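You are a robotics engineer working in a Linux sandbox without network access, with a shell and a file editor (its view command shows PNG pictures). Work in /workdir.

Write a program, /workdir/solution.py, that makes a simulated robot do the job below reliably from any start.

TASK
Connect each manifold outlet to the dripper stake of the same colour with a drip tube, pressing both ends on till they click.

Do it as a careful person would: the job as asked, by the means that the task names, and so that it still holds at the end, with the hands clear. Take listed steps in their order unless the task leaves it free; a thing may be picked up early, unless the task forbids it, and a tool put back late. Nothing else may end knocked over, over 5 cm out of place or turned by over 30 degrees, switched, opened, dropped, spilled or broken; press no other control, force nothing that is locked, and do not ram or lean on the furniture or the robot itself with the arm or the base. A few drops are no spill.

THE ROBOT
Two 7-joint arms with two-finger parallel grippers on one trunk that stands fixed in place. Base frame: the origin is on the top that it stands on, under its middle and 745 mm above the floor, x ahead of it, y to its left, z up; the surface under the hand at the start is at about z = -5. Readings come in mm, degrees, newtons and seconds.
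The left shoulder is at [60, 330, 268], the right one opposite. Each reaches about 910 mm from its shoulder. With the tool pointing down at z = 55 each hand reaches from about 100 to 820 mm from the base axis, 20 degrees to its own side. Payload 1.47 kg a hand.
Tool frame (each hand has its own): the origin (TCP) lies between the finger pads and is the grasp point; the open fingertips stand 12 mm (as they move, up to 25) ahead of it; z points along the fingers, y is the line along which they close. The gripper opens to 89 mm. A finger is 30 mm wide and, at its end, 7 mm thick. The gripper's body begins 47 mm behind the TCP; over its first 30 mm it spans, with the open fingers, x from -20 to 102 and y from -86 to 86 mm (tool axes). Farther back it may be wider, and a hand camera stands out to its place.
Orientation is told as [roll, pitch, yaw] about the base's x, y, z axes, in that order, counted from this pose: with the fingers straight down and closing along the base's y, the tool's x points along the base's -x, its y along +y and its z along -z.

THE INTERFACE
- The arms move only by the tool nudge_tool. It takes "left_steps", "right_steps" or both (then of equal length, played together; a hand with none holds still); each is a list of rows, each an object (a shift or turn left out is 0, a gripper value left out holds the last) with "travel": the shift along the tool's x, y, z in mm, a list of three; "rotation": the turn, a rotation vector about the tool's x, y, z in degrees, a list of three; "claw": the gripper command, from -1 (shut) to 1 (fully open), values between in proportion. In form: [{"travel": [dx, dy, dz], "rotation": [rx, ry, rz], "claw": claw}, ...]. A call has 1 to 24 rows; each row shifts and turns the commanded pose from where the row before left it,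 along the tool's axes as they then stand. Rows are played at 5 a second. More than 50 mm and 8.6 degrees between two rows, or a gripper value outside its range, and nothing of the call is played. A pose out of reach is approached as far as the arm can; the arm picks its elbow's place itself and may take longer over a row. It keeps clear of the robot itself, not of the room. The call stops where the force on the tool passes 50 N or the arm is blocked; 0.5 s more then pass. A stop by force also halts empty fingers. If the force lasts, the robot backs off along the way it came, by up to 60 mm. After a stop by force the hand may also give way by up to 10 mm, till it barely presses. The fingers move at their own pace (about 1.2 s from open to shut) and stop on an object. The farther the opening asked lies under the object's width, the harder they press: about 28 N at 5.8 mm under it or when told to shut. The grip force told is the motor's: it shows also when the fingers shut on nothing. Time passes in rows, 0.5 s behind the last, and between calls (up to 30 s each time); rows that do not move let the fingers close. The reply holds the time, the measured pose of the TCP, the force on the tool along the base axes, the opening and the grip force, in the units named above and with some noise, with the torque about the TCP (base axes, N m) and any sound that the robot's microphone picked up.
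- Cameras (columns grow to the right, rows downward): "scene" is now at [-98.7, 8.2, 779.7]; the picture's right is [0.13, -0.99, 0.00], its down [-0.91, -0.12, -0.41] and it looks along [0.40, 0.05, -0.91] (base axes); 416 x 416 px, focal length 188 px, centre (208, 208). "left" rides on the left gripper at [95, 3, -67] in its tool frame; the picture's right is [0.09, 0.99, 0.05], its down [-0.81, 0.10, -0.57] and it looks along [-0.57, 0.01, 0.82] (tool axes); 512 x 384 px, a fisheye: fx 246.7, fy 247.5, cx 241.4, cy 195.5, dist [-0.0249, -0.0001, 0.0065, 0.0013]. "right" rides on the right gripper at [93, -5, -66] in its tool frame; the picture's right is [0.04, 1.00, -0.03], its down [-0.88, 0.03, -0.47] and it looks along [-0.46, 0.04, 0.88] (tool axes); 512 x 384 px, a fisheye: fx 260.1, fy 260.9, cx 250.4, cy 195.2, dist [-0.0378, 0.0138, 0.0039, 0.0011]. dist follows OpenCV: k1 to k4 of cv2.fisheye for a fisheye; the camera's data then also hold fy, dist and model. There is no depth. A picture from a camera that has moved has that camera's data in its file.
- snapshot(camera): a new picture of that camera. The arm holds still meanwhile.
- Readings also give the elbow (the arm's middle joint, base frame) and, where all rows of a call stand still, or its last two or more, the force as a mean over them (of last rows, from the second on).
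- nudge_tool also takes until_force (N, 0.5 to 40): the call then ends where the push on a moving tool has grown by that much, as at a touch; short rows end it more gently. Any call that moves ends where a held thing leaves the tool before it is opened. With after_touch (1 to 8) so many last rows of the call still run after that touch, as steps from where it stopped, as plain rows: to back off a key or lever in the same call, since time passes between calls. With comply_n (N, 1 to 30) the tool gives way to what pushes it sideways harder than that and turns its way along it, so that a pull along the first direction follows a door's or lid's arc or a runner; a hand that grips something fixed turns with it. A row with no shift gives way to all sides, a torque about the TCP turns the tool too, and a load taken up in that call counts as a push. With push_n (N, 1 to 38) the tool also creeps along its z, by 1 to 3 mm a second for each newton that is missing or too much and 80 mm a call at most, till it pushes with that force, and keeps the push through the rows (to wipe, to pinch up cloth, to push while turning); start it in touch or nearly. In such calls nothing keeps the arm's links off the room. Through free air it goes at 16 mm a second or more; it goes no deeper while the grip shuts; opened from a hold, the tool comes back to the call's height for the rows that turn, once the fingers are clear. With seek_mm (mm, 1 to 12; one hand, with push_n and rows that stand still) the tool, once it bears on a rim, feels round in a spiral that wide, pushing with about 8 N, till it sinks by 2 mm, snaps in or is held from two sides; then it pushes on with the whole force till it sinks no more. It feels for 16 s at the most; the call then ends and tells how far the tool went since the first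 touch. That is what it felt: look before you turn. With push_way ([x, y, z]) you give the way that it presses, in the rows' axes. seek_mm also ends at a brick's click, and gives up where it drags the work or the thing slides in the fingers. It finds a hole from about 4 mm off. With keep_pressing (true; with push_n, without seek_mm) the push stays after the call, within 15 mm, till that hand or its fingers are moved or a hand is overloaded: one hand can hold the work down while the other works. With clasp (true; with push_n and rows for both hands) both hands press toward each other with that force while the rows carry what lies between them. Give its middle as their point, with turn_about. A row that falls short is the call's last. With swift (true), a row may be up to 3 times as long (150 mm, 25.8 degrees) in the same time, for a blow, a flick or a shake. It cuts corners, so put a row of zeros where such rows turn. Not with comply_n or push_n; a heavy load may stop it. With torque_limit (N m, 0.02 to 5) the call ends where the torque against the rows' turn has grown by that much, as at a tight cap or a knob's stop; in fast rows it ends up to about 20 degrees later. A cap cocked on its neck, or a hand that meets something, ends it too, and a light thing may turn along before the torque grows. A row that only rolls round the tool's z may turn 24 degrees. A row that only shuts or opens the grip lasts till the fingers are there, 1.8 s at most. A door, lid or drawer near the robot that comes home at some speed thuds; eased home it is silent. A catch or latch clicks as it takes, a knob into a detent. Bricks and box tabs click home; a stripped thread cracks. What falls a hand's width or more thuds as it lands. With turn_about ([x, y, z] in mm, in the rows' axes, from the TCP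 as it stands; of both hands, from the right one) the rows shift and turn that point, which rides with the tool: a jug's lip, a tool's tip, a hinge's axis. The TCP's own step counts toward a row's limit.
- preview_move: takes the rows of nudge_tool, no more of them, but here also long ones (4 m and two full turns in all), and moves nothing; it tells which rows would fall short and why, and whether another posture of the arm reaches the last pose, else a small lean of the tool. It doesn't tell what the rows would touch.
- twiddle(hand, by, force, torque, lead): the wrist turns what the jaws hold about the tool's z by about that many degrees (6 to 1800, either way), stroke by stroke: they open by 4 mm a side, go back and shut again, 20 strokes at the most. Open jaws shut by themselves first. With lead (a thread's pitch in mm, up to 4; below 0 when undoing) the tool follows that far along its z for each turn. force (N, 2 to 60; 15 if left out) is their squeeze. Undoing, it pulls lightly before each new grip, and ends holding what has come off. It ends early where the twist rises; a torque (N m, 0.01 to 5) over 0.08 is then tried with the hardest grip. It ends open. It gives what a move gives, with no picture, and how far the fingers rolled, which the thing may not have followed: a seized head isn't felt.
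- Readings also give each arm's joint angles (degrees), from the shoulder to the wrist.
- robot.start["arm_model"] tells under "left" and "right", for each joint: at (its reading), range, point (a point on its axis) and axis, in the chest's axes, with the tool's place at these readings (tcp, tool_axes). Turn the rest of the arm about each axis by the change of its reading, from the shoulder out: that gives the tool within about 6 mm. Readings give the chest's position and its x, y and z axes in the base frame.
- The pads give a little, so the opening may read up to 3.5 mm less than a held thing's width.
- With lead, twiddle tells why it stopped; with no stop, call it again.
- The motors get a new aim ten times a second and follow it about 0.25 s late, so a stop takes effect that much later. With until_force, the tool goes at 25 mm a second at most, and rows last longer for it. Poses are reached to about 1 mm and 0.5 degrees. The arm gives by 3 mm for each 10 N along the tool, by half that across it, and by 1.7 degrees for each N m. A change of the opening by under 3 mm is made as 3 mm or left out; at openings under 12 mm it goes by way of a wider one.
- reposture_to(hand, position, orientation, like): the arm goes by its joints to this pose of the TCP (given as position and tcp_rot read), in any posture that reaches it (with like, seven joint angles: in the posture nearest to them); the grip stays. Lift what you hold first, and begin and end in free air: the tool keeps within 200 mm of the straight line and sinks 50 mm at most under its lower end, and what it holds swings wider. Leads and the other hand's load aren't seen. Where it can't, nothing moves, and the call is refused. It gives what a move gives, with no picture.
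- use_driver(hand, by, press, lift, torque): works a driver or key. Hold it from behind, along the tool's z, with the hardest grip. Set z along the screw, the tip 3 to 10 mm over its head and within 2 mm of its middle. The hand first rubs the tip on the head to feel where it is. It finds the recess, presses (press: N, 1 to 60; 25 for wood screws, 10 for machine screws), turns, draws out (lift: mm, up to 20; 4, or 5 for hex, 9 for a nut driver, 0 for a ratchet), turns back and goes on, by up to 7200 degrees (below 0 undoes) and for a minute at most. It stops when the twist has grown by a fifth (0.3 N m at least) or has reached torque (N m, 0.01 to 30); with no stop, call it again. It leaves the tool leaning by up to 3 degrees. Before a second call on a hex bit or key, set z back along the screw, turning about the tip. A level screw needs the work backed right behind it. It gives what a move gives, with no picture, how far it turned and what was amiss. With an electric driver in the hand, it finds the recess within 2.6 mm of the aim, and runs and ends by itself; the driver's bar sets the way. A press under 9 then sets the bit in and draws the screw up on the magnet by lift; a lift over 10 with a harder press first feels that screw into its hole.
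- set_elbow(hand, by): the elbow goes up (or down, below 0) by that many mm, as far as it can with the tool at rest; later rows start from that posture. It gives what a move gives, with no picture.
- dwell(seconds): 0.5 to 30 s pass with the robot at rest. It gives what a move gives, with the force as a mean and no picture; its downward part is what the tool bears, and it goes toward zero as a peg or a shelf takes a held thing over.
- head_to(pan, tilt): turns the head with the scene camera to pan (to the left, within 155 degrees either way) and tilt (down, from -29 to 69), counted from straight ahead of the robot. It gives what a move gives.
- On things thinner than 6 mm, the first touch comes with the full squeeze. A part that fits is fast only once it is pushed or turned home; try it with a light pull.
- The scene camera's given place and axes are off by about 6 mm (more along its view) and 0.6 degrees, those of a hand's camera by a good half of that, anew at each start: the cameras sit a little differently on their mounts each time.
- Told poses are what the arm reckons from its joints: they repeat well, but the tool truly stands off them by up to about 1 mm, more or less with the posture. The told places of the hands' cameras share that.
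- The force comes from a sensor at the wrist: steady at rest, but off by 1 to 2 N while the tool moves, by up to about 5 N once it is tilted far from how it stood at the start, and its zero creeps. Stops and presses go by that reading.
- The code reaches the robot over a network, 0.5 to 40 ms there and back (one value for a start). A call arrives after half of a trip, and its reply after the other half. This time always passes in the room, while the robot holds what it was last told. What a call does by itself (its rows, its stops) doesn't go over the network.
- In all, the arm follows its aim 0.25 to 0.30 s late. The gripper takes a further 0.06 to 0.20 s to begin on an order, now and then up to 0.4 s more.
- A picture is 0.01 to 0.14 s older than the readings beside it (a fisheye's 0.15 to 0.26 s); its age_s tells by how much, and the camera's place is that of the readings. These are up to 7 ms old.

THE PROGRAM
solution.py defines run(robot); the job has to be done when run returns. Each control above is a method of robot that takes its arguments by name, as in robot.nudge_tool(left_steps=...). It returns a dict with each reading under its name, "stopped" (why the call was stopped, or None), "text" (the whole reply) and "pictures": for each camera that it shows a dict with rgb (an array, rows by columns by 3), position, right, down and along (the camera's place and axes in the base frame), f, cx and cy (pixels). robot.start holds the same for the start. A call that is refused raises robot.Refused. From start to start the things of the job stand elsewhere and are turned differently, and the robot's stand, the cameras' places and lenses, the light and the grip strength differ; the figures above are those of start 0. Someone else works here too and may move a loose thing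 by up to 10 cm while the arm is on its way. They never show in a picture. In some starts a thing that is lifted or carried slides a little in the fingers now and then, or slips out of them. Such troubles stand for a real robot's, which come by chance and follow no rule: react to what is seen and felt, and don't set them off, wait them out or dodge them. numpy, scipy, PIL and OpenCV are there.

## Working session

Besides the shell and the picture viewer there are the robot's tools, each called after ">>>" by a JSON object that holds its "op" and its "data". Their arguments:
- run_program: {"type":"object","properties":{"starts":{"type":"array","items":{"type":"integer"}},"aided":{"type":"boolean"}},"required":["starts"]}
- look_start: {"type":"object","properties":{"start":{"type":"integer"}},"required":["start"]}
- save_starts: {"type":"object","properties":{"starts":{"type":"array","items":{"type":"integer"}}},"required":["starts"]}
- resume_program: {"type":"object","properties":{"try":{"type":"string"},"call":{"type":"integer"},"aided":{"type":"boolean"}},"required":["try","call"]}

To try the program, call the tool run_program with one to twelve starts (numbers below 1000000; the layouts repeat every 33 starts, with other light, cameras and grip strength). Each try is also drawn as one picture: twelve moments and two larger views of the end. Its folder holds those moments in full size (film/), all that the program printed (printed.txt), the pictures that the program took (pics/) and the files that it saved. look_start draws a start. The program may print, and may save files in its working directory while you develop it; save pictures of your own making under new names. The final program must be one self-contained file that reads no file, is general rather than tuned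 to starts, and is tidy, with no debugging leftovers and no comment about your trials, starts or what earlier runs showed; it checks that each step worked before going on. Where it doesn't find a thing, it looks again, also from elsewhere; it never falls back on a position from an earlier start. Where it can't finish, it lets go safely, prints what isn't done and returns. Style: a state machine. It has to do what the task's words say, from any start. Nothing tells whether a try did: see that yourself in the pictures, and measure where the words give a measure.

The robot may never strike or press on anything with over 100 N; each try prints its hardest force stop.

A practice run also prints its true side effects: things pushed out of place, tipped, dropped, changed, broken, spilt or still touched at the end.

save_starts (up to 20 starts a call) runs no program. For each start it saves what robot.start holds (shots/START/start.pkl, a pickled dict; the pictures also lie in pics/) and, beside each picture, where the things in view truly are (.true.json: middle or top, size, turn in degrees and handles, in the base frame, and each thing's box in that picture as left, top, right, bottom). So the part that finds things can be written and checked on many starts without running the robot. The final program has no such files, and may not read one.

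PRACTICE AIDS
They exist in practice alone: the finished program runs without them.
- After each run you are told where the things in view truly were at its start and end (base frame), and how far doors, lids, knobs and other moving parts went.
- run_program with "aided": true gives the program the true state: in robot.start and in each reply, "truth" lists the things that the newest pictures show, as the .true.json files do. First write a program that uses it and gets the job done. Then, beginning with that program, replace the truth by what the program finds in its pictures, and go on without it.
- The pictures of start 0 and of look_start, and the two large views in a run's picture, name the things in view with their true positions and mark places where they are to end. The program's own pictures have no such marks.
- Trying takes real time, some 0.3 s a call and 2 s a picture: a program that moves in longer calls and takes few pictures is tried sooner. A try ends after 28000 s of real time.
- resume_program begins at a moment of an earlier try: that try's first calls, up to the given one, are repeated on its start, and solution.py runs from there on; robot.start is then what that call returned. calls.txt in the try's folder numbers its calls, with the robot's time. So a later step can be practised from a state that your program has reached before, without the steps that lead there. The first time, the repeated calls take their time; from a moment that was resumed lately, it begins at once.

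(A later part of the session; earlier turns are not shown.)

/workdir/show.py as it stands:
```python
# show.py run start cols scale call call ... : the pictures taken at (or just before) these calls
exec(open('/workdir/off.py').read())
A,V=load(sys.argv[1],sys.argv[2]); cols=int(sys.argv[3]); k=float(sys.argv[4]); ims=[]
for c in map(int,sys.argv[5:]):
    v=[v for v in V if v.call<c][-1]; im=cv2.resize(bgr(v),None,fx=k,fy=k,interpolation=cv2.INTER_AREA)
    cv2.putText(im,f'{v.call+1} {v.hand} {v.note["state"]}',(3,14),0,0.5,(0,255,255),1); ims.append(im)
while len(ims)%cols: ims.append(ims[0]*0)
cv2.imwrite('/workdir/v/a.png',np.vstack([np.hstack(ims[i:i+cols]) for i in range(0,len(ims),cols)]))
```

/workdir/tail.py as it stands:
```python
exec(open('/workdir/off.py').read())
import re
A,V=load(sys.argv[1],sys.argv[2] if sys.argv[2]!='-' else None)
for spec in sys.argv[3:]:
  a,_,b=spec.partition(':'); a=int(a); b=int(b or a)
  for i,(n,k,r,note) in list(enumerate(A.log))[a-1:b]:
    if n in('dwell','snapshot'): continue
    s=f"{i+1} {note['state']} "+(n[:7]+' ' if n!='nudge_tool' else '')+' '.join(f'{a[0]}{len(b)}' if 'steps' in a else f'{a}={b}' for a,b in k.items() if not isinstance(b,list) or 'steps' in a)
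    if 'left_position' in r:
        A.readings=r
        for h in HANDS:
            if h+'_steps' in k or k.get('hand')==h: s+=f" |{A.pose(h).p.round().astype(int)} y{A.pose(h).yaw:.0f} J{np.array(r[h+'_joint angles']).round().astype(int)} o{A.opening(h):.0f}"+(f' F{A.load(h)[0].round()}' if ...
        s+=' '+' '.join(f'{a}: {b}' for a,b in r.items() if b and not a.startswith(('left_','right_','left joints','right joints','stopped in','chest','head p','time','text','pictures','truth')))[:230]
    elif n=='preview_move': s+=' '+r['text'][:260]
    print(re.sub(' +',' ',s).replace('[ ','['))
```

>>> {"op": "run_program", "data": {"starts": [5,1,3,7,8,9,12,14,15,17,18], "aided": true}}

```text
start 5: the program ran to its end; ended at 974 s after 720 calls; force stops 0; side effects: none; picture: runs/027_start5/film.png
truly, at the start (base frame, mm): drip tube middle [230.0, 257.0, 5.0]; tube connector middle [130.0, 251.0, 5.0], turned -88.0 degrees; tube connector middle [200.0, 162.0, 5.0], turned 154.0 degrees; drip tube middle [257.0, 281.0, 1.0]; tube connector middle [299.0, 216.0, 5.0], turned 35.0 degrees; tube connector middle [322.0, 218.0, 5.0], turned 46.0 degrees; drip tube middle [598.0, 180.0, 3.0]; tube connector middle [571.0, 100.0, 5.0], turned 164.0 degrees; tube connector middle [540.0, 125.0, 6.0], turned 155.0 degrees; drip tube middle [255.0, -396.0, 1.0]; tube connector middle [244.0, -307.0, 5.0], turned 170.0 degrees; tube connector middle [291.0, -318.0, 5.0], turned -5.0 degrees; drip tube middle [419.0, -371.0, 1.0]; tube connector middle [336.0, -357.0, 5.0], turned -132.0 degrees; tube connector middle [390.0, -269.0, 5.0], turned 19.0 degrees
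truly, at the end (base frame, mm): drip tube middle [292.0, 70.0, 167.0]; tube connector middle [247.0, 65.0, 71.0], turned -104.0 degrees; tube connector middle [366.0, 43.0, 112.0], turned -64.0 degrees; drip tube middle [309.0, -129.0, 167.0]; tube connector middle [372.0, -181.0, 112.0], turned 73.0 degrees; tube connector middle [252.0, -85.0, 71.0], turned 74.0 degrees; drip tube middle [302.0, -13.0, 169.0]; tube connector middle [368.0, -31.0, 112.0], turned 106.0 degrees; tube connector middle [248.0, 15.0, 72.0], turned 172.0 degrees; drip tube middle [300.0, -130.0, 169.0]; tube connector middle [253.0, -135.0, 71.0], turned -96.0 degrees; tube connector middle [370.0, -105.0, 112.0], turned -118.0 degrees; drip tube middle [303.0, 35.0, 159.0]; tube connector middle [249.0, -34.0, 71.0], turned -111.0 degrees; tube connector middle [364.0, 119.0, 112.0], turned -88.0 degrees; white daisy plant middle [652.0, 502.0, 156.0], turned 2.0 degrees
195 take: the hanging connector is not to be seen
212 take: the hanging connector is not to be seen
458 take: the left hand has lost its connector
720 Each outlet is connected to its stake.
calls 720 real 1904 cpu 37

start 1: the program ran to its end; ended at 832 s after 611 calls; force stops 0; side effects: none; picture: runs/027_start1/film.png
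truly, at the start (base frame, mm): drip tube middle [83.0, 121.0, 0.0]; tube connector middle [128.0, 50.0, 4.0], turned 55.0 degrees; tube connector middle [155.0, 70.0, 4.0], turned -136.0 degrees; drip tube middle [343.0, 269.0, 0.0]; tube connector middle [260.0, 226.0, 4.0], turned -46.0 degrees; tube connector middle [324.0, 178.0, 4.0], turned 150.0 degrees; drip tube middle [479.0, 222.0, 0.0]; tube connector middle [521.0, 140.0, 4.0], turned -162.0 degrees; drip tube middle [355.0, -449.0, 0.0]; tube connector middle [290.0, -391.0, 4.0], turned -140.0 degrees; tube connector middle [327.0, -367.0, 4.0], turned 21.0 degrees; drip tube middle [549.0, -382.0, 0.0]; tube connector middle [492.0, -314.0, 4.0], turned 20.0 degrees; tube connector middle [574.0, -292.0, 4.0], turned -23.0 degrees
truly, at the end (base frame, mm): drip tube middle [296.0, -16.0, 161.0]; tube connector middle [337.0, 76.0, 112.0], turned 87.0 degrees; tube connector middle [257.0, -98.0, 71.0], turned 83.0 degrees; drip tube middle [281.0, -5.0, 169.0]; tube connector middle [354.0, 2.0, 112.0], turned 109.0 degrees; tube connector middle [234.0, -1.0, 70.0], turned 121.0 degrees; drip tube middle [295.0, -38.0, 163.0]; tube connector middle [245.0, -50.0, 71.0], turned -99.0 degrees; tube connector middle [371.0, -70.0, 112.0], turned -60.0 degrees; drip tube middle [326.0, -180.0, 167.0]; tube connector middle [268.0, -146.0, 71.0], turned -99.0 degrees; tube connector middle [406.0, -216.0, 113.0], turned -101.0 degrees; drip tube middle [315.0, -132.0, 141.0]; tube connector middle [389.0, -143.0, 112.0], turned 117.0 degrees; tube connector middle [280.0, -195.0, 70.0], turned 34.0 degrees; white daisy plant middle [541.0, 509.0, 155.0], turned 13.0 degrees
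611 Each outlet is connected to its stake.
calls 611 real 1722 cpu 29

start 3: the program ran to its end; ended at 690 s after 471 calls; force stops 0; side effects: none; picture: runs/027_start3/film.png
truly, at the start (base frame, mm): drip tube middle [149.0, 207.0, -1.0]; tube connector middle [77.0, 155.0, 4.0], turned -25.0 degrees; tube connector middle [140.0, 112.0, 4.0], turned 152.0 degrees; drip tube middle [232.0, 253.0, -1.0]; tube connector middle [205.0, 159.0, 4.0], turned -16.0 degrees; tube connector middle [281.0, 182.0, 4.0], turned -168.0 degrees; drip tube middle [380.0, 278.0, -1.0]; tube connector middle [357.0, 187.0, 4.0], turned 1.0 degrees; tube connector middle [420.0, 199.0, 4.0], turned 9.0 degrees; drip tube middle [180.0, -486.0, -1.0]; tube connector middle [152.0, -395.0, 4.0], turned -179.0 degrees; tube connector middle [228.0, -410.0, 4.0], turned -10.0 degrees; drip tube middle [340.0, -465.0, -1.0]; tube connector middle [349.0, -371.0, 4.0], turned 172.0 degrees; tube connector middle [421.0, -421.0, 4.0], turned -47.0 degrees; white daisy plant middle [651.0, 422.0, 155.0], turned -2.0 degrees
truly, at the end (base frame, mm): drip tube middle [149.0, 207.0, -1.0]; tube connector middle [77.0, 155.0, 4.0], turned -25.0 degrees; tube connector middle [140.0, 112.0, 4.0], turned 152.0 degrees; drip tube middle [458.0, 131.0, 2.0]; tube connector middle [513.0, 64.0, 5.0], turned -80.0 degrees; tube connector middle [530.0, 108.0, 4.0], turned -73.0 degrees; drip tube middle [257.0, -170.0, 169.0]; tube connector middle [209.0, -186.0, 69.0], turned -129.0 degrees; tube connector middle [328.0, -165.0, 111.0], turned -69.0 degrees; drip tube middle [180.0, -486.0, -1.0]; tube connector middle [152.0, -395.0, 4.0], turned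 -179.0 degrees; tube connector middle [228.0, -410.0, 4.0], turned -10.0 degrees; drip tube middle [340.0, -465.0, -1.0]; tube connector middle [349.0, -371.0, 4.0], turned 172.0 degrees; tube connector middle [421.0, -421.0, 4.0], turned -47.0 degrees; lobelia plant middle [611.0, -633.0, 115.0], turned -2.0 degrees
165 reposture refused right
243 seat: the right hand has met something
258 seat: the right hand has met something
274 seat: the right hand has met something
291 seat: the right hand has met something
309 seat: the right hand has met something
325 seat: the right hand has met something
341 seat: the right hand has met something
347 bring: stopped in row 2 (left hand): the arm was blocked (arm near the other arm); the commanded pose is now the measured one
364 seat: the right hand has met something
376 seat: the right hand has met something
398 seat: the right hand has met something
409 seat: the right hand has met something
420 seat: the right hand has met something
432 seat: the right hand has met something
446 seat: the right hand has met something
470 Not done: stake 1 from the left is not connected to its outlet.
470 Not done: stake 2 from the left is not connected to its outlet.
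470 Not done: stake 3 from the left is not connected to its outlet.
470 Not done: stake 5 from the left is not connected to its outlet.
calls 470 real 1626 cpu 17

start 7: the program ran to its end; ended at 1143 s after 837 calls; force stops 0; side effects: none; picture: runs/027_start7/film.png
truly, at the start (base frame, mm): drip tube middle [185.0, 215.0, -5.0]; tube connector middle [133.0, 146.0, 0.0], turned -17.0 degrees; tube connector middle [174.0, 129.0, 0.0], turned 151.0 degrees; drip tube middle [317.0, 210.0, -5.0]; tube connector middle [252.0, 153.0, 0.0], turned 118.0 degrees; tube connector middle [283.0, 129.0, 0.0], turned -29.0 degrees; drip tube middle [473.0, 153.0, -5.0]; tube connector middle [514.0, 70.0, 0.0], turned 49.0 degrees; tube connector middle [552.0, 120.0, 0.0], turned -37.0 degrees; drip tube middle [288.0, -458.0, -3.0]; tube connector middle [368.0, -446.0, 1.0], turned 128.0 degrees; tube connector middle [359.0, -416.0, -1.0], turned 119.0 degrees; drip tube middle [455.0, -413.0, -5.0]; tube connector middle [392.0, -347.0, 0.0], turned -160.0 degrees; tube connector middle [472.0, -321.0, 0.0], turned 6.0 degrees
truly, at the end (base frame, mm): drip tube middle [285.0, -25.0, 154.0]; tube connector middle [248.0, -107.0, 65.0], turned -110.0 degrees; tube connector middle [337.0, 61.0, 105.0], turned -79.0 degrees; drip tube middle [273.0, -12.0, 161.0]; tube connector middle [350.0, -12.0, 105.0], turned 107.0 degrees; tube connector middle [230.0, -9.0, 64.0], turned 111.0 degrees; drip tube middle [294.0, -72.0, 161.0]; tube connector middle [239.0, -59.0, 64.0], turned -60.0 degrees; tube connector middle [364.0, -86.0, 105.0], turned -47.0 degrees; drip tube middle [314.0, -198.0, 158.0]; tube connector middle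 [392.0, -233.0, 105.0], turned 135.0 degrees; tube connector middle [257.0, -157.0, 64.0], turned 148.0 degrees; drip tube middle [312.0, -195.0, 161.0]; tube connector middle [377.0, -160.0, 106.0], turned 94.0 degrees; tube connector middle [267.0, -206.0, 65.0], turned 66.0 degrees; white daisy plant middle [562.0, 485.0, 151.0], turned 11.0 degrees
413 take: the hanging connector is not to be seen
430 take: the hanging connector is not to be seen
447 take: the hanging connector is not to be seen
464 take: the hanging connector is not to be seen
505 take: the hanging connector is not to be seen
522 take: the hanging connector is not to be seen
539 take: the hanging connector is not to be seen
556 take: the hanging connector is not to be seen
837 Each outlet is connected to its stake.
calls 837 real 2262 cpu 48

start 8: the program ran to its end; ended at 922 s after 715 calls; force stops 0; side effects: none; picture: runs/027_start8/film.png
truly, at the start (base frame, mm): drip tube middle [191.0, 461.0, -5.0]; tube connector middle [184.0, 373.0, 0.0], turned 110.0 degrees; tube connector middle [228.0, 381.0, 0.0], turned -177.0 degrees; drip tube middle [281.0, 395.0, -5.0]; tube connector middle [272.0, 307.0, 0.0], turned 108.0 degrees; tube connector middle [316.0, 314.0, 0.0], turned -179.0 degrees; drip tube middle [570.0, 286.0, -5.0]; tube connector middle [485.0, 241.0, 0.0], turned -47.0 degrees; tube connector middle [564.0, 190.0, 0.0], turned 160.0 degrees; drip tube middle [81.0, -200.0, -5.0]; tube connector middle [9.0, -127.0, 0.0], turned -151.0 degrees; tube connector middle [132.0, -112.0, 0.0], turned -13.0 degrees; drip tube middle [227.0, -302.0, -5.0]; tube connector middle [211.0, -200.0, 0.0], turned 170.0 degrees; tube connector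 middle [327.0, -268.0, 0.0], turned -55.0 degrees; white daisy plant middle [716.0, 496.0, 150.0], turned -12.0 degrees
truly, at the end (base frame, mm): drip tube middle [267.0, 132.0, 156.0]; tube connector middle [198.0, 70.0, 66.0], turned -104.0 degrees; tube connector middle [345.0, 192.0, 108.0], turned -76.0 degrees; drip tube middle [264.0, 110.0, 157.0]; tube connector middle [209.0, 118.0, 66.0], turned -83.0 degrees; tube connector middle [314.0, 46.0, 108.0], turned -77.0 degrees; drip tube middle [226.0, -32.0, 166.0]; tube connector middle [178.0, -28.0, 66.0], turned -145.0 degrees; tube connector middle [299.0, -28.0, 108.0], turned -77.0 degrees; drip tube middle [231.0, -35.0, 162.0]; tube connector middle [189.0, 21.0, 66.0], turned -102.0 degrees; tube connector middle [283.0, -101.0, 108.0], turned -83.0 degrees; drip tube middle [264.0, 160.0, 163.0]; tube connector middle [330.0, 118.0, 108.0], turned 93.0 degrees; tube connector middle [220.0, 168.0, 66.0], turned 99.0 degrees; lobelia plant middle [499.0, -537.0, 111.0], turned -12.0 degrees
715 Each outlet is connected to its stake.
calls 715 real 1918 cpu 32

start 9: the program ran to its end; ended at 665 s after 543 calls; force stops 0; side effects: none; picture: runs/027_start9/film.png
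truly, at the start (base frame, mm): drip tube middle [184.0, 200.0, 6.0]; tube connector middle [93.0, 245.0, 6.0], turned -168.0 degrees; tube connector middle [126.0, 109.0, 6.0], turned 172.0 degrees; drip tube middle [208.0, 184.0, 1.0]; tube connector middle [193.0, 99.0, 6.0], turned -162.0 degrees; tube connector middle [257.0, 103.0, 6.0], turned -152.0 degrees; drip tube middle [443.0, 238.0, 1.0]; tube connector middle [467.0, 144.0, 6.0], turned -158.0 degrees; tube connector middle [518.0, 196.0, 6.0], turned -132.0 degrees; drip tube middle [204.0, -476.0, 1.0]; tube connector middle [211.0, -377.0, 6.0], turned 166.0 degrees; tube connector middle [290.0, -439.0, 6.0], turned -49.0 degrees; drip tube middle [492.0, -482.0, 1.0]; tube connector middle [430.0, -412.0, 6.0], turned -155.0 degrees; tube connector middle [500.0, -391.0, 6.0], turned 12.0 degrees
truly, at the end (base frame, mm): drip tube middle [193.0, 196.0, 1.0]; tube connector middle [104.0, 235.0, 6.0], turned -95.0 degrees; tube connector middle [129.0, 115.0, 6.0], turned -42.0 degrees; drip tube middle [657.0, 2.0, 1.0]; tube connector middle [566.0, 53.0, 6.0], turned -117.0 degrees; tube connector middle [603.0, -94.0, 6.0], turned 150.0 degrees; drip tube middle [290.0, -49.0, 172.0]; tube connector middle [236.0, -49.0, 72.0], turned -98.0 degrees; tube connector middle [360.0, -79.0, 115.0], turned -54.0 degrees; drip tube middle [276.0, 3.0, 173.0]; tube connector middle [348.0, -5.0, 114.0], turned 110.0 degrees; tube connector middle [228.0, 0.0, 73.0], turned 94.0 degrees; drip tube middle [304.0, -184.0, 173.0]; tube connector middle [260.0, -197.0, 72.0], turned -117.0 degrees; tube connector middle [372.0, -153.0, 116.0], turned -108.0 degrees; white daisy plant middle [571.0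, 487.0, 156.0], turned 9.0 degrees
413 grasp: the fingers met something above the bench
444 carry: the right hand fell short of [481. 234. 338.]
450 carry: the right hand fell short of [481. 234. 338.]
456 carry: the right hand fell short of [481. 234. 338.]
462 carry: the right hand fell short of [481. 234. 338.]
468 carry: the right hand fell short of [481. 234. 338.]
474 carry: the right hand fell short of [481. 234. 338.]
480 carry: the right hand fell short of [481. 234. 338.]
486 carry: the right hand fell short of [481. 234. 338.]
492 carry: the right hand fell short of [481. 234. 338.]
498 carry: the right hand fell short of [481. 234. 338.]
504 carry: the right hand fell short of [481. 234. 338.]
510 carry: the right hand fell short of [481. 234. 338.]
516 carry: the right hand fell short of [481. 234. 338.]
522 carry: the right hand fell short of [481. 234. 338.]
543 Not done: stake 1 from the left is not connected to its outlet.
543 Not done: stake 5 from the left is not connected to its outlet.
calls 543 real 1259 cpu 23

start 12: the program ran to its end; ended at 972 s after 702 calls; force stops 0; side effects: none; picture: runs/027_start12/film.png
truly, at the start (base frame, mm): drip tube middle [232.0, 246.0, -1.0]; tube connector middle [181.0, 175.0, 3.0], turned -12.0 degrees; tube connector middle [273.0, 152.0, 3.0], turned -170.0 degrees; drip tube middle [316.0, 284.0, -1.0]; tube connector middle [295.0, 198.0, 3.0], turned 83.0 degrees; tube connector middle [339.0, 199.0, 3.0], turned 169.0 degrees; drip tube middle [396.0, 318.0, -1.0]; tube connector middle [388.0, 229.0, 3.0], turned 21.0 degrees; tube connector middle [430.0, 237.0, 3.0], turned -178.0 degrees; drip tube middle [304.0, -329.0, -1.0]; tube connector middle [226.0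, -287.0, 3.0], turned 66.0 degrees; tube connector middle [266.0, -246.0, 3.0], turned 42.0 degrees; drip tube middle [522.0, -273.0, -1.0]; tube connector middle [586.0, -207.0, 3.0], turned -27.0 degrees; white daisy plant middle [634.0, 491.0, 154.0], turned 2.0 degrees; white daisy nursery pot middle [636.0, 497.0, 56.0], turned -91.0 degrees
truly, at the end (base frame, mm): drip tube middle [291.0, -27.0, 169.0]; tube connector middle [354.0, -44.0, 111.0], turned 91.0 degrees; tube connector middle [235.0, 1.0, 70.0], turned 83.0 degrees; drip tube middle [286.0, 29.0, 160.0]; tube connector middle [237.0, -49.0, 70.0], turned -89.0 degrees; tube connector middle [349.0, 106.0, 111.0], turned -70.0 degrees; drip tube middle [277.0, 57.0, 166.0]; tube connector middle [233.0, 51.0, 70.0], turned -105.0 degrees; tube connector middle [351.0, 30.0, 112.0], turned -64.0 degrees; drip tube middle [294.0, -137.0, 165.0]; tube connector middle [360.0, -194.0, 112.0], turned 105.0 degrees; tube connector middle [239.0, -99.0, 70.0], turned 115.0 degrees; drip tube middle [304.0, -161.0, 155.0]; tube connector middle [240.0, -149.0, 70.0], turned -116.0 degrees; tube connector middle [357.0, -119.0, 112.0], turned -115.0 degrees; white daisy plant middle [634.0, 491.0, 154.0], turned 2.0 degrees
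518 take: the hanging connector is not to be seen
535 take: the hanging connector is not to be seen
552 take: the hanging connector is not to be seen
571 take: the hanging connector is out of reach
702 Each outlet is connected to its stake.
calls 702 real 1905 cpu 38

start 14: the program ran to its end; ended at 987 s after 733 calls; force stops 0; side effects: none; picture: runs/027_start14/film.png
truly, at the start (base frame, mm): drip tube middle [243.0, 333.0, 2.0]; tube connector middle [194.0, 261.0, 6.0], turned -22.0 degrees; tube connector middle [235.0, 246.0, 6.0], turned 163.0 degrees; drip tube middle [301.0, 443.0, 2.0]; tube connector middle [312.0, 352.0, 6.0], turned 8.0 degrees; tube connector middle [363.0, 384.0, 6.0], turned 29.0 degrees; drip tube middle [531.0, 363.0, 2.0]; tube connector middle [561.0, 278.0, 6.0], turned 34.0 degrees; tube connector middle [600.0, 312.0, 6.0], turned -145.0 degrees; drip tube middle [92.0, -118.0, 2.0]; tube connector middle [147.0, -47.0, 6.0], turned 123.0 degrees; tube connector middle [167.0, -86.0, 6.0], turned 143.0 degrees; drip tube middle [233.0, -217.0, 2.0]; tube connector middle [207.0, -141.0, 6.0], turned -14.0 degrees; tube connector middle [240.0, -129.0, 6.0], turned 10.0 degrees; white daisy plant middle [784.0, 488.0, 157.0], turned -14.0 degrees
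truly, at the end (base frame, mm): drip tube middle [319.0, 135.0, 160.0]; tube connector middle [401.0, 199.0, 112.0], turned 85.0 degrees; tube connector middle [249.0, 84.0, 71.0], turned 83.0 degrees; drip tube middle [317.0, 170.0, 167.0]; tube connector middle [274.0, 181.0, 71.0], turned -66.0 degrees; tube connector middle [382.0, 128.0, 112.0], turned -76.0 degrees; drip tube middle [303.0, 87.0, 167.0]; tube connector middle [363.0, 55.0, 111.0], turned 64.0 degrees; tube connector middle [262.0, 133.0, 71.0], turned 118.0 degrees; drip tube middle [275.0, -10.0, 169.0]; tube connector middle [344.0, -17.0, 111.0], turned 81.0 degrees; tube connector middle [224.0, -12.0, 71.0], turned 91.0 degrees; drip tube middle [267.0, -24.0, 163.0]; tube connector middle [325.0, -90.0, 111.0], turned 114.0 degrees; tube connector middle [236.0, 36.0, 71.0], turned 132.0 degrees; lobelia plant middle [521.0, -535.0, 118.0], turned -14.0 degrees
617 press: the connector did not click on
646 take: the hanging connector is out of reach
733 Each outlet is connected to its stake.
calls 733 real 2167 cpu 34

start 15: the program ran to its end; ended at 956 s after 727 calls; force stops 0; side effects: none; picture: runs/027_start15/film.png
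truly, at the start (base frame, mm): drip tube middle [8.0, 174.0, 1.0]; tube connector middle [56.0, 92.0, 6.0], turned -140.0 degrees; tube connector middle [100.0, 168.0, 6.0], turned -112.0 degrees; drip tube middle [256.0, 247.0, 1.0]; tube connector middle [236.0, 161.0, 6.0], turned 170.0 degrees; tube connector middle [278.0, 162.0, 6.0], turned 3.0 degrees; drip tube middle [529.0, 147.0, 1.0]; tube connector middle [428.0, 160.0, 6.0], turned -79.0 degrees; tube connector middle [488.0, 53.0, 6.0], turned 139.0 degrees; drip tube middle [332.0, -455.0, 3.0]; tube connector middle [238.0, -441.0, 6.0], turned 59.0 degrees; tube connector middle [310.0, -357.0, 7.0], turned 102.0 degrees; drip tube middle [398.0, -444.0, 1.0]; tube connector middle [385.0, -348.0, 6.0], turned 172.0 degrees; tube connector middle [468.0, -382.0, 6.0], turned -30.0 degrees
truly, at the end (base frame, mm): drip tube middle [251.0, -12.0, 163.0]; tube connector middle [211.0, -93.0, 72.0], turned -107.0 degrees; tube connector middle [305.0, 72.0, 114.0], turned -71.0 degrees; drip tube middle [280.0, -173.0, 169.0]; tube connector middle [217.0, -143.0, 72.0], turned -118.0 degrees; tube connector middle [349.0, -224.0, 114.0], turned -99.0 degrees; drip tube middle [260.0, -44.0, 171.0]; tube connector middle [203.0, -44.0, 73.0], turned -84.0 degrees; tube connector middle [327.0, -76.0, 114.0], turned -57.0 degrees; drip tube middle [235.0, 15.0, 168.0]; tube connector middle [315.0, -2.0, 114.0], turned 92.0 degrees; tube connector middle [196.0, 6.0, 72.0], turned 66.0 degrees; drip tube middle [270.0, -181.0, 171.0]; tube connector middle [225.0, -192.0, 72.0], turned -134.0 degrees; tube connector middle [338.0, -150.0, 114.0], turned -106.0 degrees; white daisy plant middle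 [546.0, 487.0, 156.0], turned 8.0 degrees
336 take: the hanging connector is not where it was seen
727 Each outlet is connected to its stake.
calls 727 real 1972 cpu 34

start 17: the program ran to its end; ended at 960 s after 839 calls; force stops 0; side effects: none; picture: runs/027_start17/film.png
truly, at the start (base frame, mm): drip tube middle [112.0, 199.0, 4.0]; tube connector middle [130.0, 107.0, 8.0], turned 29.0 degrees; tube connector middle [191.0, 154.0, 8.0], turned -149.0 degrees; drip tube middle [316.0, 174.0, 4.0]; tube connector middle [235.0, 124.0, 8.0], turned -31.0 degrees; tube connector middle [319.0, 78.0, 8.0], turned 157.0 degrees; drip tube middle [551.0, 109.0, 4.0]; tube connector middle [503.0, 32.0, 8.0], turned -14.0 degrees; tube connector middle [548.0, 27.0, 8.0], turned -34.0 degrees; drip tube middle [316.0, -479.0, 4.0]; tube connector middle [292.0, -399.0, 8.0], turned 4.0 degrees; tube connector middle [318.0, -392.0, 8.0], turned -180.0 degrees; drip tube middle [544.0, -429.0, 4.0]; tube connector middle [522.0, -341.0, 8.0], turned 175.0 degrees; tube connector middle [579.0, -349.0, 8.0], turned 2.0 degrees; lobelia plant middle [687.0, -663.0, 120.0], turned 3.0 degrees
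truly, at the end (base frame, mm): drip tube middle [281.0, -246.0, 157.0]; tube connector middle [360.0, -225.0, 114.0], turned 124.0 degrees; tube connector middle [246.0, -236.0, 57.0], turned 103.0 degrees; drip tube middle [284.0, -130.0, 172.0]; tube connector middle [355.0, -150.0, 114.0], turned 100.0 degrees; tube connector middle [235.0, -108.0, 73.0], turned 67.0 degrees; drip tube middle [294.0, -252.0, 168.0]; tube connector middle [364.0, -300.0, 114.0], turned 104.0 degrees; tube connector middle [241.0, -207.0, 73.0], turned 70.0 degrees; drip tube middle [586.0, -10.0, 6.0]; tube connector middle [564.0, 99.0, 9.0], turned -79.0 degrees; tube connector middle [480.0, -47.0, 9.0], turned 35.0 degrees; drip tube middle [291.0, -244.0, 140.0]; tube connector middle [244.0, -257.0, 73.0], turned -73.0 degrees; tube connector middle [298.0, -236.0, 45.0], turned -56.0 degrees; white daisy plant middle [623.0, 391.0, 159.0], turned 3.0 degrees
127 bring: stopped in row 22 (left hand): the arm was blocked (arm near the other arm); the commanded pose is now the measured one
154 bring: the ports are out of reach
326 take: the hanging connector is out of reach
610 hold_out: the right hand fell short of [ 534. -143.  320.]
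625 hold_out: the right hand fell short of [ 534. -143.  320.]
640 hold_out: the right hand fell short of [ 534. -143.  320.]
655 hold_out: the right hand fell short of [ 534. -143.  320.]
670 hold_out: the right hand fell short of [ 534. -143.  320.]
685 hold_out: the right hand fell short of [ 534. -143.  320.]
700 hold_out: the right hand fell short of [ 534. -143.  320.]
715 hold_out: the right hand fell short of [ 534. -143.  320.]
730 hold_out: the right hand fell short of [ 534. -143.  320.]
745 hold_out: the right hand fell short of [ 534. -143.  320.]
760 hold_out: the right hand fell short of [ 534. -143.  320.]
775 hold_out: the right hand fell short of [ 534. -143.  320.]
790 hold_out: the right hand fell short of [ 534. -143.  320.]
805 hold_out: the right hand fell short of [ 534. -143.  320.]
820 hold_out: the right hand fell short of [ 534. -143.  320.]
839 Not done: stake 1 from the left is not connected to its outlet.
839 Not done: stake 2 from the left is not connected to its outlet.
calls 839 real 2093 cpu 32

start 18: the program ran to its end; ended at 934 s after 733 calls; force stops 0; side effects: none; picture: runs/027_start18/film.png
truly, at the start (base frame, mm): drip tube middle [100.0, 177.0, 2.0]; tube connector middle [109.0, 88.0, 6.0], turned 26.0 degrees; tube connector middle [153.0, 107.0, 6.0], turned 179.0 degrees; drip tube middle [229.0, 277.0, 2.0]; tube connector middle [252.0, 193.0, 6.0], turned -167.0 degrees; tube connector middle [272.0, 205.0, 6.0], turned 18.0 degrees; drip tube middle [512.0, 172.0, 2.0]; tube connector middle [458.0, 94.0, 6.0], turned -17.0 degrees; tube connector middle [542.0, 84.0, 6.0], turned 177.0 degrees; drip tube middle [214.0, -503.0, 2.0]; tube connector middle [157.0, -425.0,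 6.0], turned -161.0 degrees; tube connector middle [256.0, -418.0, 6.0], turned -7.0 degrees; drip tube middle [301.0, -413.0, 2.0]; tube connector middle [237.0, -342.0, 6.0], turned -153.0 degrees; tube connector middle [319.0, -324.0, 6.0], turned 12.0 degrees
truly, at the end (base frame, mm): drip tube middle [260.0, -39.0, 161.0]; tube connector middle [309.0, 52.0, 113.0], turned 88.0 degrees; tube connector middle [211.0, -112.0, 72.0], turned 89.0 degrees; drip tube middle [258.0, -57.0, 165.0]; tube connector middle [206.0, -63.0, 73.0], turned -83.0 degrees; tube connector middle [329.0, -97.0, 113.0], turned -69.0 degrees; drip tube middle [272.0, -185.0, 171.0]; tube connector middle [226.0, -211.0, 72.0], turned -126.0 degrees; tube connector middle [339.0, -171.0, 113.0], turned -53.0 degrees; drip tube middle [270.0, -206.0, 166.0]; tube connector middle [218.0, -162.0, 72.0], turned -137.0 degrees; tube connector middle [349.0, -246.0, 113.0], turned -109.0 degrees; drip tube middle [243.0, -8.0, 169.0]; tube connector middle [319.0, -23.0, 113.0], turned 108.0 degrees; tube connector middle [199.0, -13.0, 72.0], turned 107.0 degrees; white daisy plant middle [558.0, 462.0, 157.0], turned 8.0 degrees
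733 Each outlet is connected to its stake.
calls 733 real 1888 cpu 32
```

```bash
cd /workdir && echo START3; awk '$1>=150 && $1<=260' runs/027_start3/trace.txt | grep "plan\|over\|seat\|no " | cut -c1-170; python3 tail.py 27 3 233:256 | grep -v preview | cut -c1-200; python3 show.py 27 3 2 0.8 238 240; echo START9;  awk '$1>=395 && $1<=446' runs/027_start9/trace.txt | grep -v "back " | cut -c1-150;  python3 tail.py 27 9 443:444 | cut -c1-300
```

```text
START3
177 plan 2l+108+190/4+0 1l+108+170/-7+0 0l+108+170/-16+0 4r-102-190/-9+0
236 over left 108 n,y,m[-0.1 -0.5  1.4] tilt 0/1
238 over right 190 n,y,m[ 1.8 -0.3  8.7] tilt 0/1
241 seat right 16.4 12.9 [ 0.8 -1.7] 7 
243 seat: the right hand has met something
251 over left 102 n,y,m[-0.   0.4  1.6] tilt 0/1
253 over right 190 n,y,m[ 1.8 -0.4  8.8] tilt 0/1
256 seat right 16.5 13.0 [-0.1 -2. ] 7 
258 seat: the right hand has met something
233 bring l20 r20 |[329 -83 172] y-254 J[36 -4 25 141 100 10 72] o16 |[208 -36 132] y188 J[51 -27 34 165 -52 37 -62] o16 
234 bring l3 r3 |[330 -83 148] y-254 J[36 0 24 140 110 11 59] o16 |[208 -36 107] y188 J[46 -21 39 164 -60 37 -52] o16 
239 seat r1 |[208 -37 103] y188 J[46 -20 39 164 -62 36 -51] o16 F[3. -1. 2.] 
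240 seat r10 until_force=4.0 |[209 -37 101] y188 J[45 -19 39 164 -62 36 -50] o16 stopped: stopped in row 3 (right hand): the force on the tool changed by as much as was asked; the commanded pose now l
241 seat r2 push_n=10.0 seek_mm=3.0 |[207 -38 97] y187 J[44 -19 41 165 -66 36 -44] o16 stopped: stopped in row 2 (right hand): it sank and bears again, or is held from two sides; the commanded pose is
242 seat r2 |[207 -38 102] y187 J[45 -20 41 165 -64 36 -46] o16 
243 seat r1 |[210 -37 102] y188 J[46 -20 38 164 -62 36 -52] o16 F[-7. -3. 2.] 
245 take_back r7 l7 |[329 -83 276] y-254 J[31 -20 25 142 63 22 111] o16 |[210 -37 276] y188 J[64 -44 21 156 -34 57 -90] o16 
246 take_back r9 l9 |[524 -30 277] y-254 J[20 3 12 119 55 36 98] o16 |[403 18 277] y188 J[45 -15 8 137 -53 36 -96] o16 
248 bring l13 r13 |[330 -82 172] y-260 J[34 -5 23 142 93 18 71] o16 |[208 -36 132] y188 J[51 -26 34 165 -52 38 -62] o16 
249 bring l3 r3 |[330 -82 148] y-260 J[34 0 24 141 100 17 63] o16 |[208 -36 106] y188 J[46 -21 39 164 -61 36 -52] o16 
254 seat r1 |[208 -37 102] y188 J[46 -20 39 164 -62 36 -51] o16 
255 seat r9 until_force=4.0 |[208 -37 101] y188 J[45 -19 40 164 -62 36 -50] o16 stopped: stopped in row 3 (right hand): the force on the tool changed by as much as was asked; the commanded pose now li
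256 seat r2 push_n=10.0 seek_mm=3.0 |[208 -38 97] y187 J[44 -19 41 165 -66 36 -44] o16 stopped: stopped in row 2 (right hand): it sank and bears again, or is held from two sides; the commanded pose is
START9
400 joined 3 {'click': 1}
404 plan 4r-108-210/-10+0 0l+88+170/-2+0
404 seen 2 2
411 pick left [154.9 240.    1.2] 2.8 -0.0 18.0 20.0 -19.0 moved 1 0 err[57.9 -5.  -4.8] dtilt 1
413 grasp: the fingers met something above the bench
429 plan 4r-108-210/-10+0 0l+88+170/-2+0
429 seen 2 3
439 pick right [257.8  99.9   6.6] 8.2 -64.0 -32.0 22.0 -33.0 moved 1 2 err[-0.9  0.5  0.6] dtilt 0
443   touch -0.4 opening 16.7
444 carry: the right hand fell short of [481. 234. 338.]
443 grasp r1 |[256 105 28] y295 J[-59 -54 124 102 21 69 122] o17 
444 carry r17 |[266 143 258] y293 J[-59 -37 111 85 18 90 120] o17 right hand out of reach, approached as far as the arm can: row 9 (row 9: the arm would meet the other arm; short by 29.0 mm and 6.0 degrees)
```

View /workdir/v/a.png

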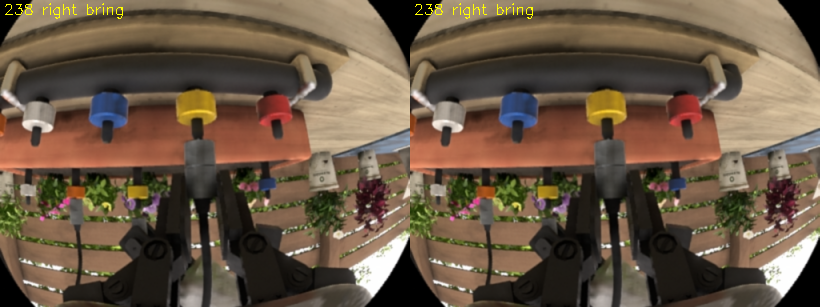

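```bash
cd /workdir && awk '$1<=626' runs/027_start17/trace.txt | grep -v "refit\|touch\|seen\|  no " | cut -c1-135
```

```text
51 ports [5, 5] 0.27 0.062 [2 0 1 4 3] [ 355.1 -150.5   -0.1] 3
72 plan 3l+108+115/37+0 4r-108-245/4+0 2l+108+170/4+0 1l+108+190/-7+0 0l+108+150/-10+2
77 pick left [191.7 153.1   8.1] 8.2 -48.0 0.0 38.0 49.0 moved 0 1 err[-2.1  2.1  0.1] dtilt 0
91 hang l S [-0.1 40.9  1.1] [ 32.   17.6 -93.1] 0.3 err[-1.4 -2.5  1.7] dtilt -2
101      held 15.8 n,y,m[-1.2  0.   2.3] tilt 29/25
114 hang r MO [ 1.9 -7.5 -7.3] [ -7.3 -35.8 -93.1] 0.35 err[-0.1  0.8  2.3] dtilt -2
125      held 15.8 n,y,m[-0.4 -0.4  0.8] tilt 22/22
127 bring: stopped in row 22 (left hand): the arm was blocked (arm near the other arm); the commanded pose is now the measured one
154 bring: the ports are out of reach
164 back left 160 0
174 plan 3r-108-230/33+0 4r-108-245/4+0 2l+108+170/4+0 1l+108+190/-7+0 0l+108+150/-10+2
179 pick right [ 578.8 -348.3    8.1] 8.2 84.0 0.0 38.0 49.0 moved 4 0 err[-0.6 -3.2  0.1] dtilt 0
194 hang r S [40.5 20.7  8.3] [  2.   39.7 -91.8] 0.36 err[-1.1  1.4  0.9] dtilt -1
206      held 15.5 n,y,m[-1.5  0.3  2.1] tilt 23/23
219 hang l MO [-18.2 -36.4 -31.1] [-33.6 -22.5 -91.5] 0.45 err[ 1.  -0.2  2.4] dtilt -4
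229      held 15.8 n,y,m[-1.1  0.2  2.8] tilt 23/28
235 over left -230 n,y,m[-0.9 -0.3  2.8] tilt 0/3
237 over right -108 n,y,m[-1.2 -0.6  2.5] tilt 0/6
241 seat left 12.7 8.5 [0.3 0.9] 11 
271 press left 5/8.6/2 9/8.5/2 12/8.5/2 16/8.1/3 20/7.7/3 25/7.3/3 28/7.1/3 32/6.8/3 33/7.0/3 34/6.7/3 36/6.6/2 22/6.2/1 14/6.2/0 11/6.
274 seat right 9.5 6.9 [1.4 0.4] 11 
284 press right 8/6.8/4 16/6.8/4 20/6.1/4 17/2.4/4 snap -4/2.4/3 4/2.4/3 -2/2.4/3 -2/2.5/3 -2/2.5/3 -4/2.5/3
286 back right 160 48
291 back left 160 48
302 joined 3 {'click': 1}
306 plan 4r-108-245/4+0 2l+108+170/4+0 1l+108+190/-7+0 0l+108+150/-10+2
311 pick left [549.   27.6   8.1] 8.2 -124.0 0.0 30.0 34.0 moved 6 -1 err[2.3 3.9 0.1] dtilt 0
326 hang l O [ 58.4  72.1 -20.7] [ 67.8  25.2 -69. ] 0.09 err[ 15.2  32.3 -19. ] dtilt 22
326 take: the hanging connector is out of reach
329 back right 160 45
343 hang l O [-6.2 58.4 -3.3] [ 39.1  21.2 -89.6] 0.23 err[0.3 0.1 0.2] dtilt 2
353      held 15.5 n,y,m[ 1.2 -0.1 -0.5] tilt 27/23
365 hang r MS [-5.1  8.8 -2.6] [-55.1  31.  -77.5] 0.3 err[-0.2  1.5  1.4] dtilt 1
375      held 15.8 n,y,m[-0.1 -0.4  1.6] tilt 40/39
388 hang l MO [ 15.2 -29.8 -16.4] [-17.4 -45.5 -87.3] 0.34 err[ 0.6  0.9 -0. ] dtilt 0
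399      held 15.5 n,y,m[ 0.4 -0.8 -0.5] tilt 29/31
405 over left -245 n,y,m[-0.4 -0.1  2. ] tilt 0/2
407 over right -108 n,y,m[ 0.4 -0.  -0.1] tilt 0/3
410 seat left 10.4 7.3 [-1.2  0.6] 10 
421 press left 5/7.5/1 10/7.4/1 15/7.3/1 18/6.5/2 21/6.1/2 26/5.6/2 22/1.5/3 snap 8/1.4/2 5/1.6/3 0/1.6/2 -2/1.6/3
424 seat right 8.8 5.0 [-0.9  0.2] 8 
432 press right 9/4.9/2 16/4.7/2 20/3.9/2 16/-0.2/2 snap -3/-0.2/1 3/-0.2/1 -4/-0.2/1 -4/-0.2/1
434 back left 160 48
439 back right 160 46
450 joined 4 {'click': 1}
454 plan 2l+108+170/4+0 1l+108+190/-7+0 0l+108+150/-10+2
459 pick left [229.8 116.8   8.1] 8.2 54.0 0.0 38.0 43.0 moved 129 -23 err[-2.9 -3.9  0.1] dtilt 0
474 hang l S [  5.9 -49.4  -1.1] [ 49.3  -6.5 -86.8] 0.17 err[ 0.2 -2.3  1.3] dtilt 2
486      held 15.8 n,y,m[-2.8 -0.1  1.9] tilt 32/28
500 hang r MO [-16.4 -15.6 -11. ] [-15.5 -51.1 -84.5] 0.41 err[ 0.5  0.4 -0.7] dtilt -1
512      held 15.5 n,y,m[0.7 0.2 0.6] tilt 35/34
517 over left 108 n,y,m[1.8 0.2 0.8] tilt 0/2
519 over right 170 n,y,m[-1.1  0.4  1.3] tilt 0/4
522 seat right 13.0 7.8 [ 0.7 -0.5] 3 
530 press right 10/7.7/0 14/6.7/1 21/6.2/1 16/2.6/1 snap -3/2.6/1 1/2.6/1 -3/2.6/1 -4/2.6/1
535 seat left 9.5 5.8 [-1.   0.4] 7 
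551 press left 4/5.9/1 9/5.8/1 14/5.8/2 16/5.4/2 19/4.7/2 18/0.7/3 snap 8/0.6/2 4/0.8/1 2/0.8/2 -1/0.8/1 -4/0.8/1 -6/0.8/2 -5/0.8/2 -2/
553 back left 160 47
558 back right 160 46
569 joined 2 {'click': 1}
573 plan 1l+108+190/-7+0 0l+108+150/-10+2
578 pick right [ 337.9 -481.6    2.7] 2.8 -75.0 0.0 20.0 -1.0 moved 6 -2 err[ 20.9 -93.5  -5.3] dtilt 0
590 back right 160 0
599 plan 1l+108+190/-7+0 0l+108+150/-10+2
604 pick left [528.2 -58.7   8.1] 8.2 -40.0 0.0 38.0 33.0 moved 8 -2 err[-1.7  2.7 -0.9] dtilt -4
610 hold_out: the right hand fell short of [ 534. -143.  320.]
621 back right 45 1
625 hold_out: the right hand fell short of [ 534. -143.  320.]
```

```bash
cd /workdir && awk '$1>=177 && $1<=236' runs/027_start3/trace.txt | grep "held\|hang" | cut -c1-120; grep -h "over " runs/02[567]*/trace.txt | awk -F'[][]' '{split($2,a," "); if (a[3]>3.5||a[3]<-3.5||a[1]>2.8||a[1]<-2.8) print}' | cut -c1-70 | awk '!s[$3 $4]++'; grep "^271" runs/027_start17/trace.txt; grep -B4 "did not click" runs/027_start14/trace.txt | cut -c1-700; python3 tail.py 27 17 588:592 609:610 820:839 | grep -v preview | cut -c1-260
```

```text
196 hang l S [ 8.7 39.8 -2.8] [  4.6  12.4 -99.1] 0.39 err[-0.3 -0.2  1.4] dtilt -0
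208      held 16.0 n,y,m[1.1 0.5 9.1] tilt 9/9
221 hang r MO [ 2.8 -2.3 13. ] [-10.5 -42.5 -89.9] 0.36 err[0.1 1.3 0.8] dtilt -1
231      held 16.0 n,y,m[-1.5 -0.2  1.8] tilt 27/27
227 over left 108 n,y,m[ 3.3 -0.9 -0.1] tilt 0/5
362 over right 190 n,y,m[-1.8 -0.5  3.7] tilt 0/5
569 over right -88 n,y,m[3.9 0.2 1.2] tilt 0/1
123 over left -245 n,y,m[2.9 0.1 2.1] tilt 0/4
518 over right -108 n,y,m[4.  0.8 0.6] tilt 0/2
683 over right 170 n,y,m[ 0.9 -0.8  4.9] tilt 0/5
268 over right 150 n,y,m[ 1.8 -0.1  9.3] tilt 0/1
374 over right 130 n,y,m[1.5 0.6 7.9] tilt 0/4
408 over right 210 n,y,m[ 1.8 -0.2  7.7] tilt 0/11
271 press left 5/8.6/2 9/8.5/2 12/8.5/2 16/8.1/3 20/7.7/3 25/7.3/3 28/7.1/3 32/6.8/3 33/7.0/3 34/6.7/3 36/6.6/2 22/6.2/1 14/6.2/0 11/6.2/-0 8/6.2/0 7/6.1/0 5/6.2/0 10/6.2/0 14/6.2/1 18/6.1/1 23/6.1/1 23/4.4/1 26/3.3/2 snap 12/3.3/1 6/3.2/3 2/3.3/2 -1/3.2/2 -2/3.3/2 -5/3.3/2 -4/3.3/2
577 press left 11/5.8/3 18/5.3/3 15/1.7/3 snap -4/1.8/2 -4/1.8/2
580 seat right 9.5 0.8 [-9.5  0.9] 10 
583 seat right 4.6 4.6 [-4.1  0.1] 0 
617 press right 4/2.7/-1 2/-1.3/-1 3/-3.5/-3 9/-4.7/-2 16/-4.7/-2 25/-4.7/-3 30/-4.8/-3 34/-4.8/-3 35/-5.1/-3 36/-5.5/-3 12/-5.6/-5 9/-5.6/-5 5/-5.6/-5 12/-5.6/-5 18/-5.6/-4 26/-5.6/-4 33/-5.6/-4 37/-5.6/-4 39/-5.6/-4 12/-5.8/-5 10/-5.8/-6 5/-5.8/-6 12/-5.9/-5 20/-5.8/-5 26/-5.9/-5 33/-5.8/-5 39/-5.8/-5 40/-5.9/-6 44/-5.8/-6  10/-5.7/-7 4/-5.6/-8 -0/-4.2/-8 0/-3.2/-7 -0/-2.5/-7
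617 press: the connector did not click on
588 lay_down r21 until_force=4.0 |[588 -187 27] y3 J[-2 32 18 110 -15 40 22] o4 stops so far: 1
589 lay_down r1 |[588 -188 27] y3 J[-2 33 18 110 -15 40 22] o32 stops so far: 1
591 lay_down r9 |[588 -188 187] y3 J[-6 18 24 102 -8 61 17] o32 stops so far: 1
592 lay_down r14 until_force=4.0 |[588 -188 256] y3 J[-6 15 24 95 -6 72 16] o32 stops so far: 1
609 carry l6 |[528 -60 200] y-41 J[38 28 2 83 -1 68 -1] o16 stops so far: 1
610 hold_out r20 |[527 -162 319] y-0 J[-17 4 38 99 -2 78 22] o32 right hand out of reach, approached as far as the arm can: row 9 (row 9: the arm would meet the other arm; short by 21.0 mm and 1.0 degrees) stops so far: 1
820 hold_out r20 |[524 -164 320] y0 J[-17 2 38 100 -2 78 21] o32 right hand out of reach, approached as far as the arm can: row 9 (row 9: the arm would meet the other arm; short by 21.0 mm and 1.0 degrees) stops so far: 1
821 give_up r1 |[524 -163 320] y0 J[-17 2 38 100 -2 78 21] o32 stops so far: 1
822 give_up repostu hand=right |[390 -501 320] y0 J[-32 -28 2 131 6 69 -33] o32 stops so far: 1
823 give_up l20 |[571 112 70] y-87 J[20 28 4 107 -2 45 -62] o16 stops so far: 1
824 give_up l22 until_force=4.0 |[571 112 28] y-87 J[20 32 4 108 -2 40 -62] o16 stops so far: 1
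825 give_up l1 |[571 111 29] y-87 J[20 32 4 108 -3 40 -62] o32 stops so far: 1
827 give_up l9 |[571 112 189] y-87 J[19 18 5 100 -2 62 -63] o32 stops so far: 1
828 give_up l14 until_force=4.0 |[571 112 255] y-87 J[18 16 5 93 -1 72 -63] o32 stops so far: 1
829 give_up l2 |[570 112 319] y-87 J[18 16 6 82 -1 82 -63] o32 stops so far: 1
830 give_up l1 |[570 112 319] y-87 J[18 16 6 82 -1 82 -63] o32 stops so far: 1
831 give_up repostu hand=left |[390 200 320] y0 J[32 -32 -6 134 -8 70 29] o32 stops so far: 1
832 give_up l1 |[390 200 320] y-0 J[32 -32 -6 134 -8 70 29] o32 stops so far: 1
834 give_up r1 |[390 -501 320] y0 J[-32 -28 2 131 6 69 -33] o32 stops so far: 1
836 give_up l1 |[390 200 320] y-0 J[32 -32 -6 134 -8 70 29] o32 stops so far: 1
837 give_up repostu hand=left |[390 200 320] y-0 J[32 -32 -6 134 -8 70 29] o32 stops so far: 1
838 give_up r1 |[390 -501 320] y0 J[-32 -28 2 131 6 69 -33] o32 stops so far: 1
839 give_up repostu hand=right |[390 -501 320] y0 J[-32 -28 2 131 6 69 -33] o32 stops so far: 1
```

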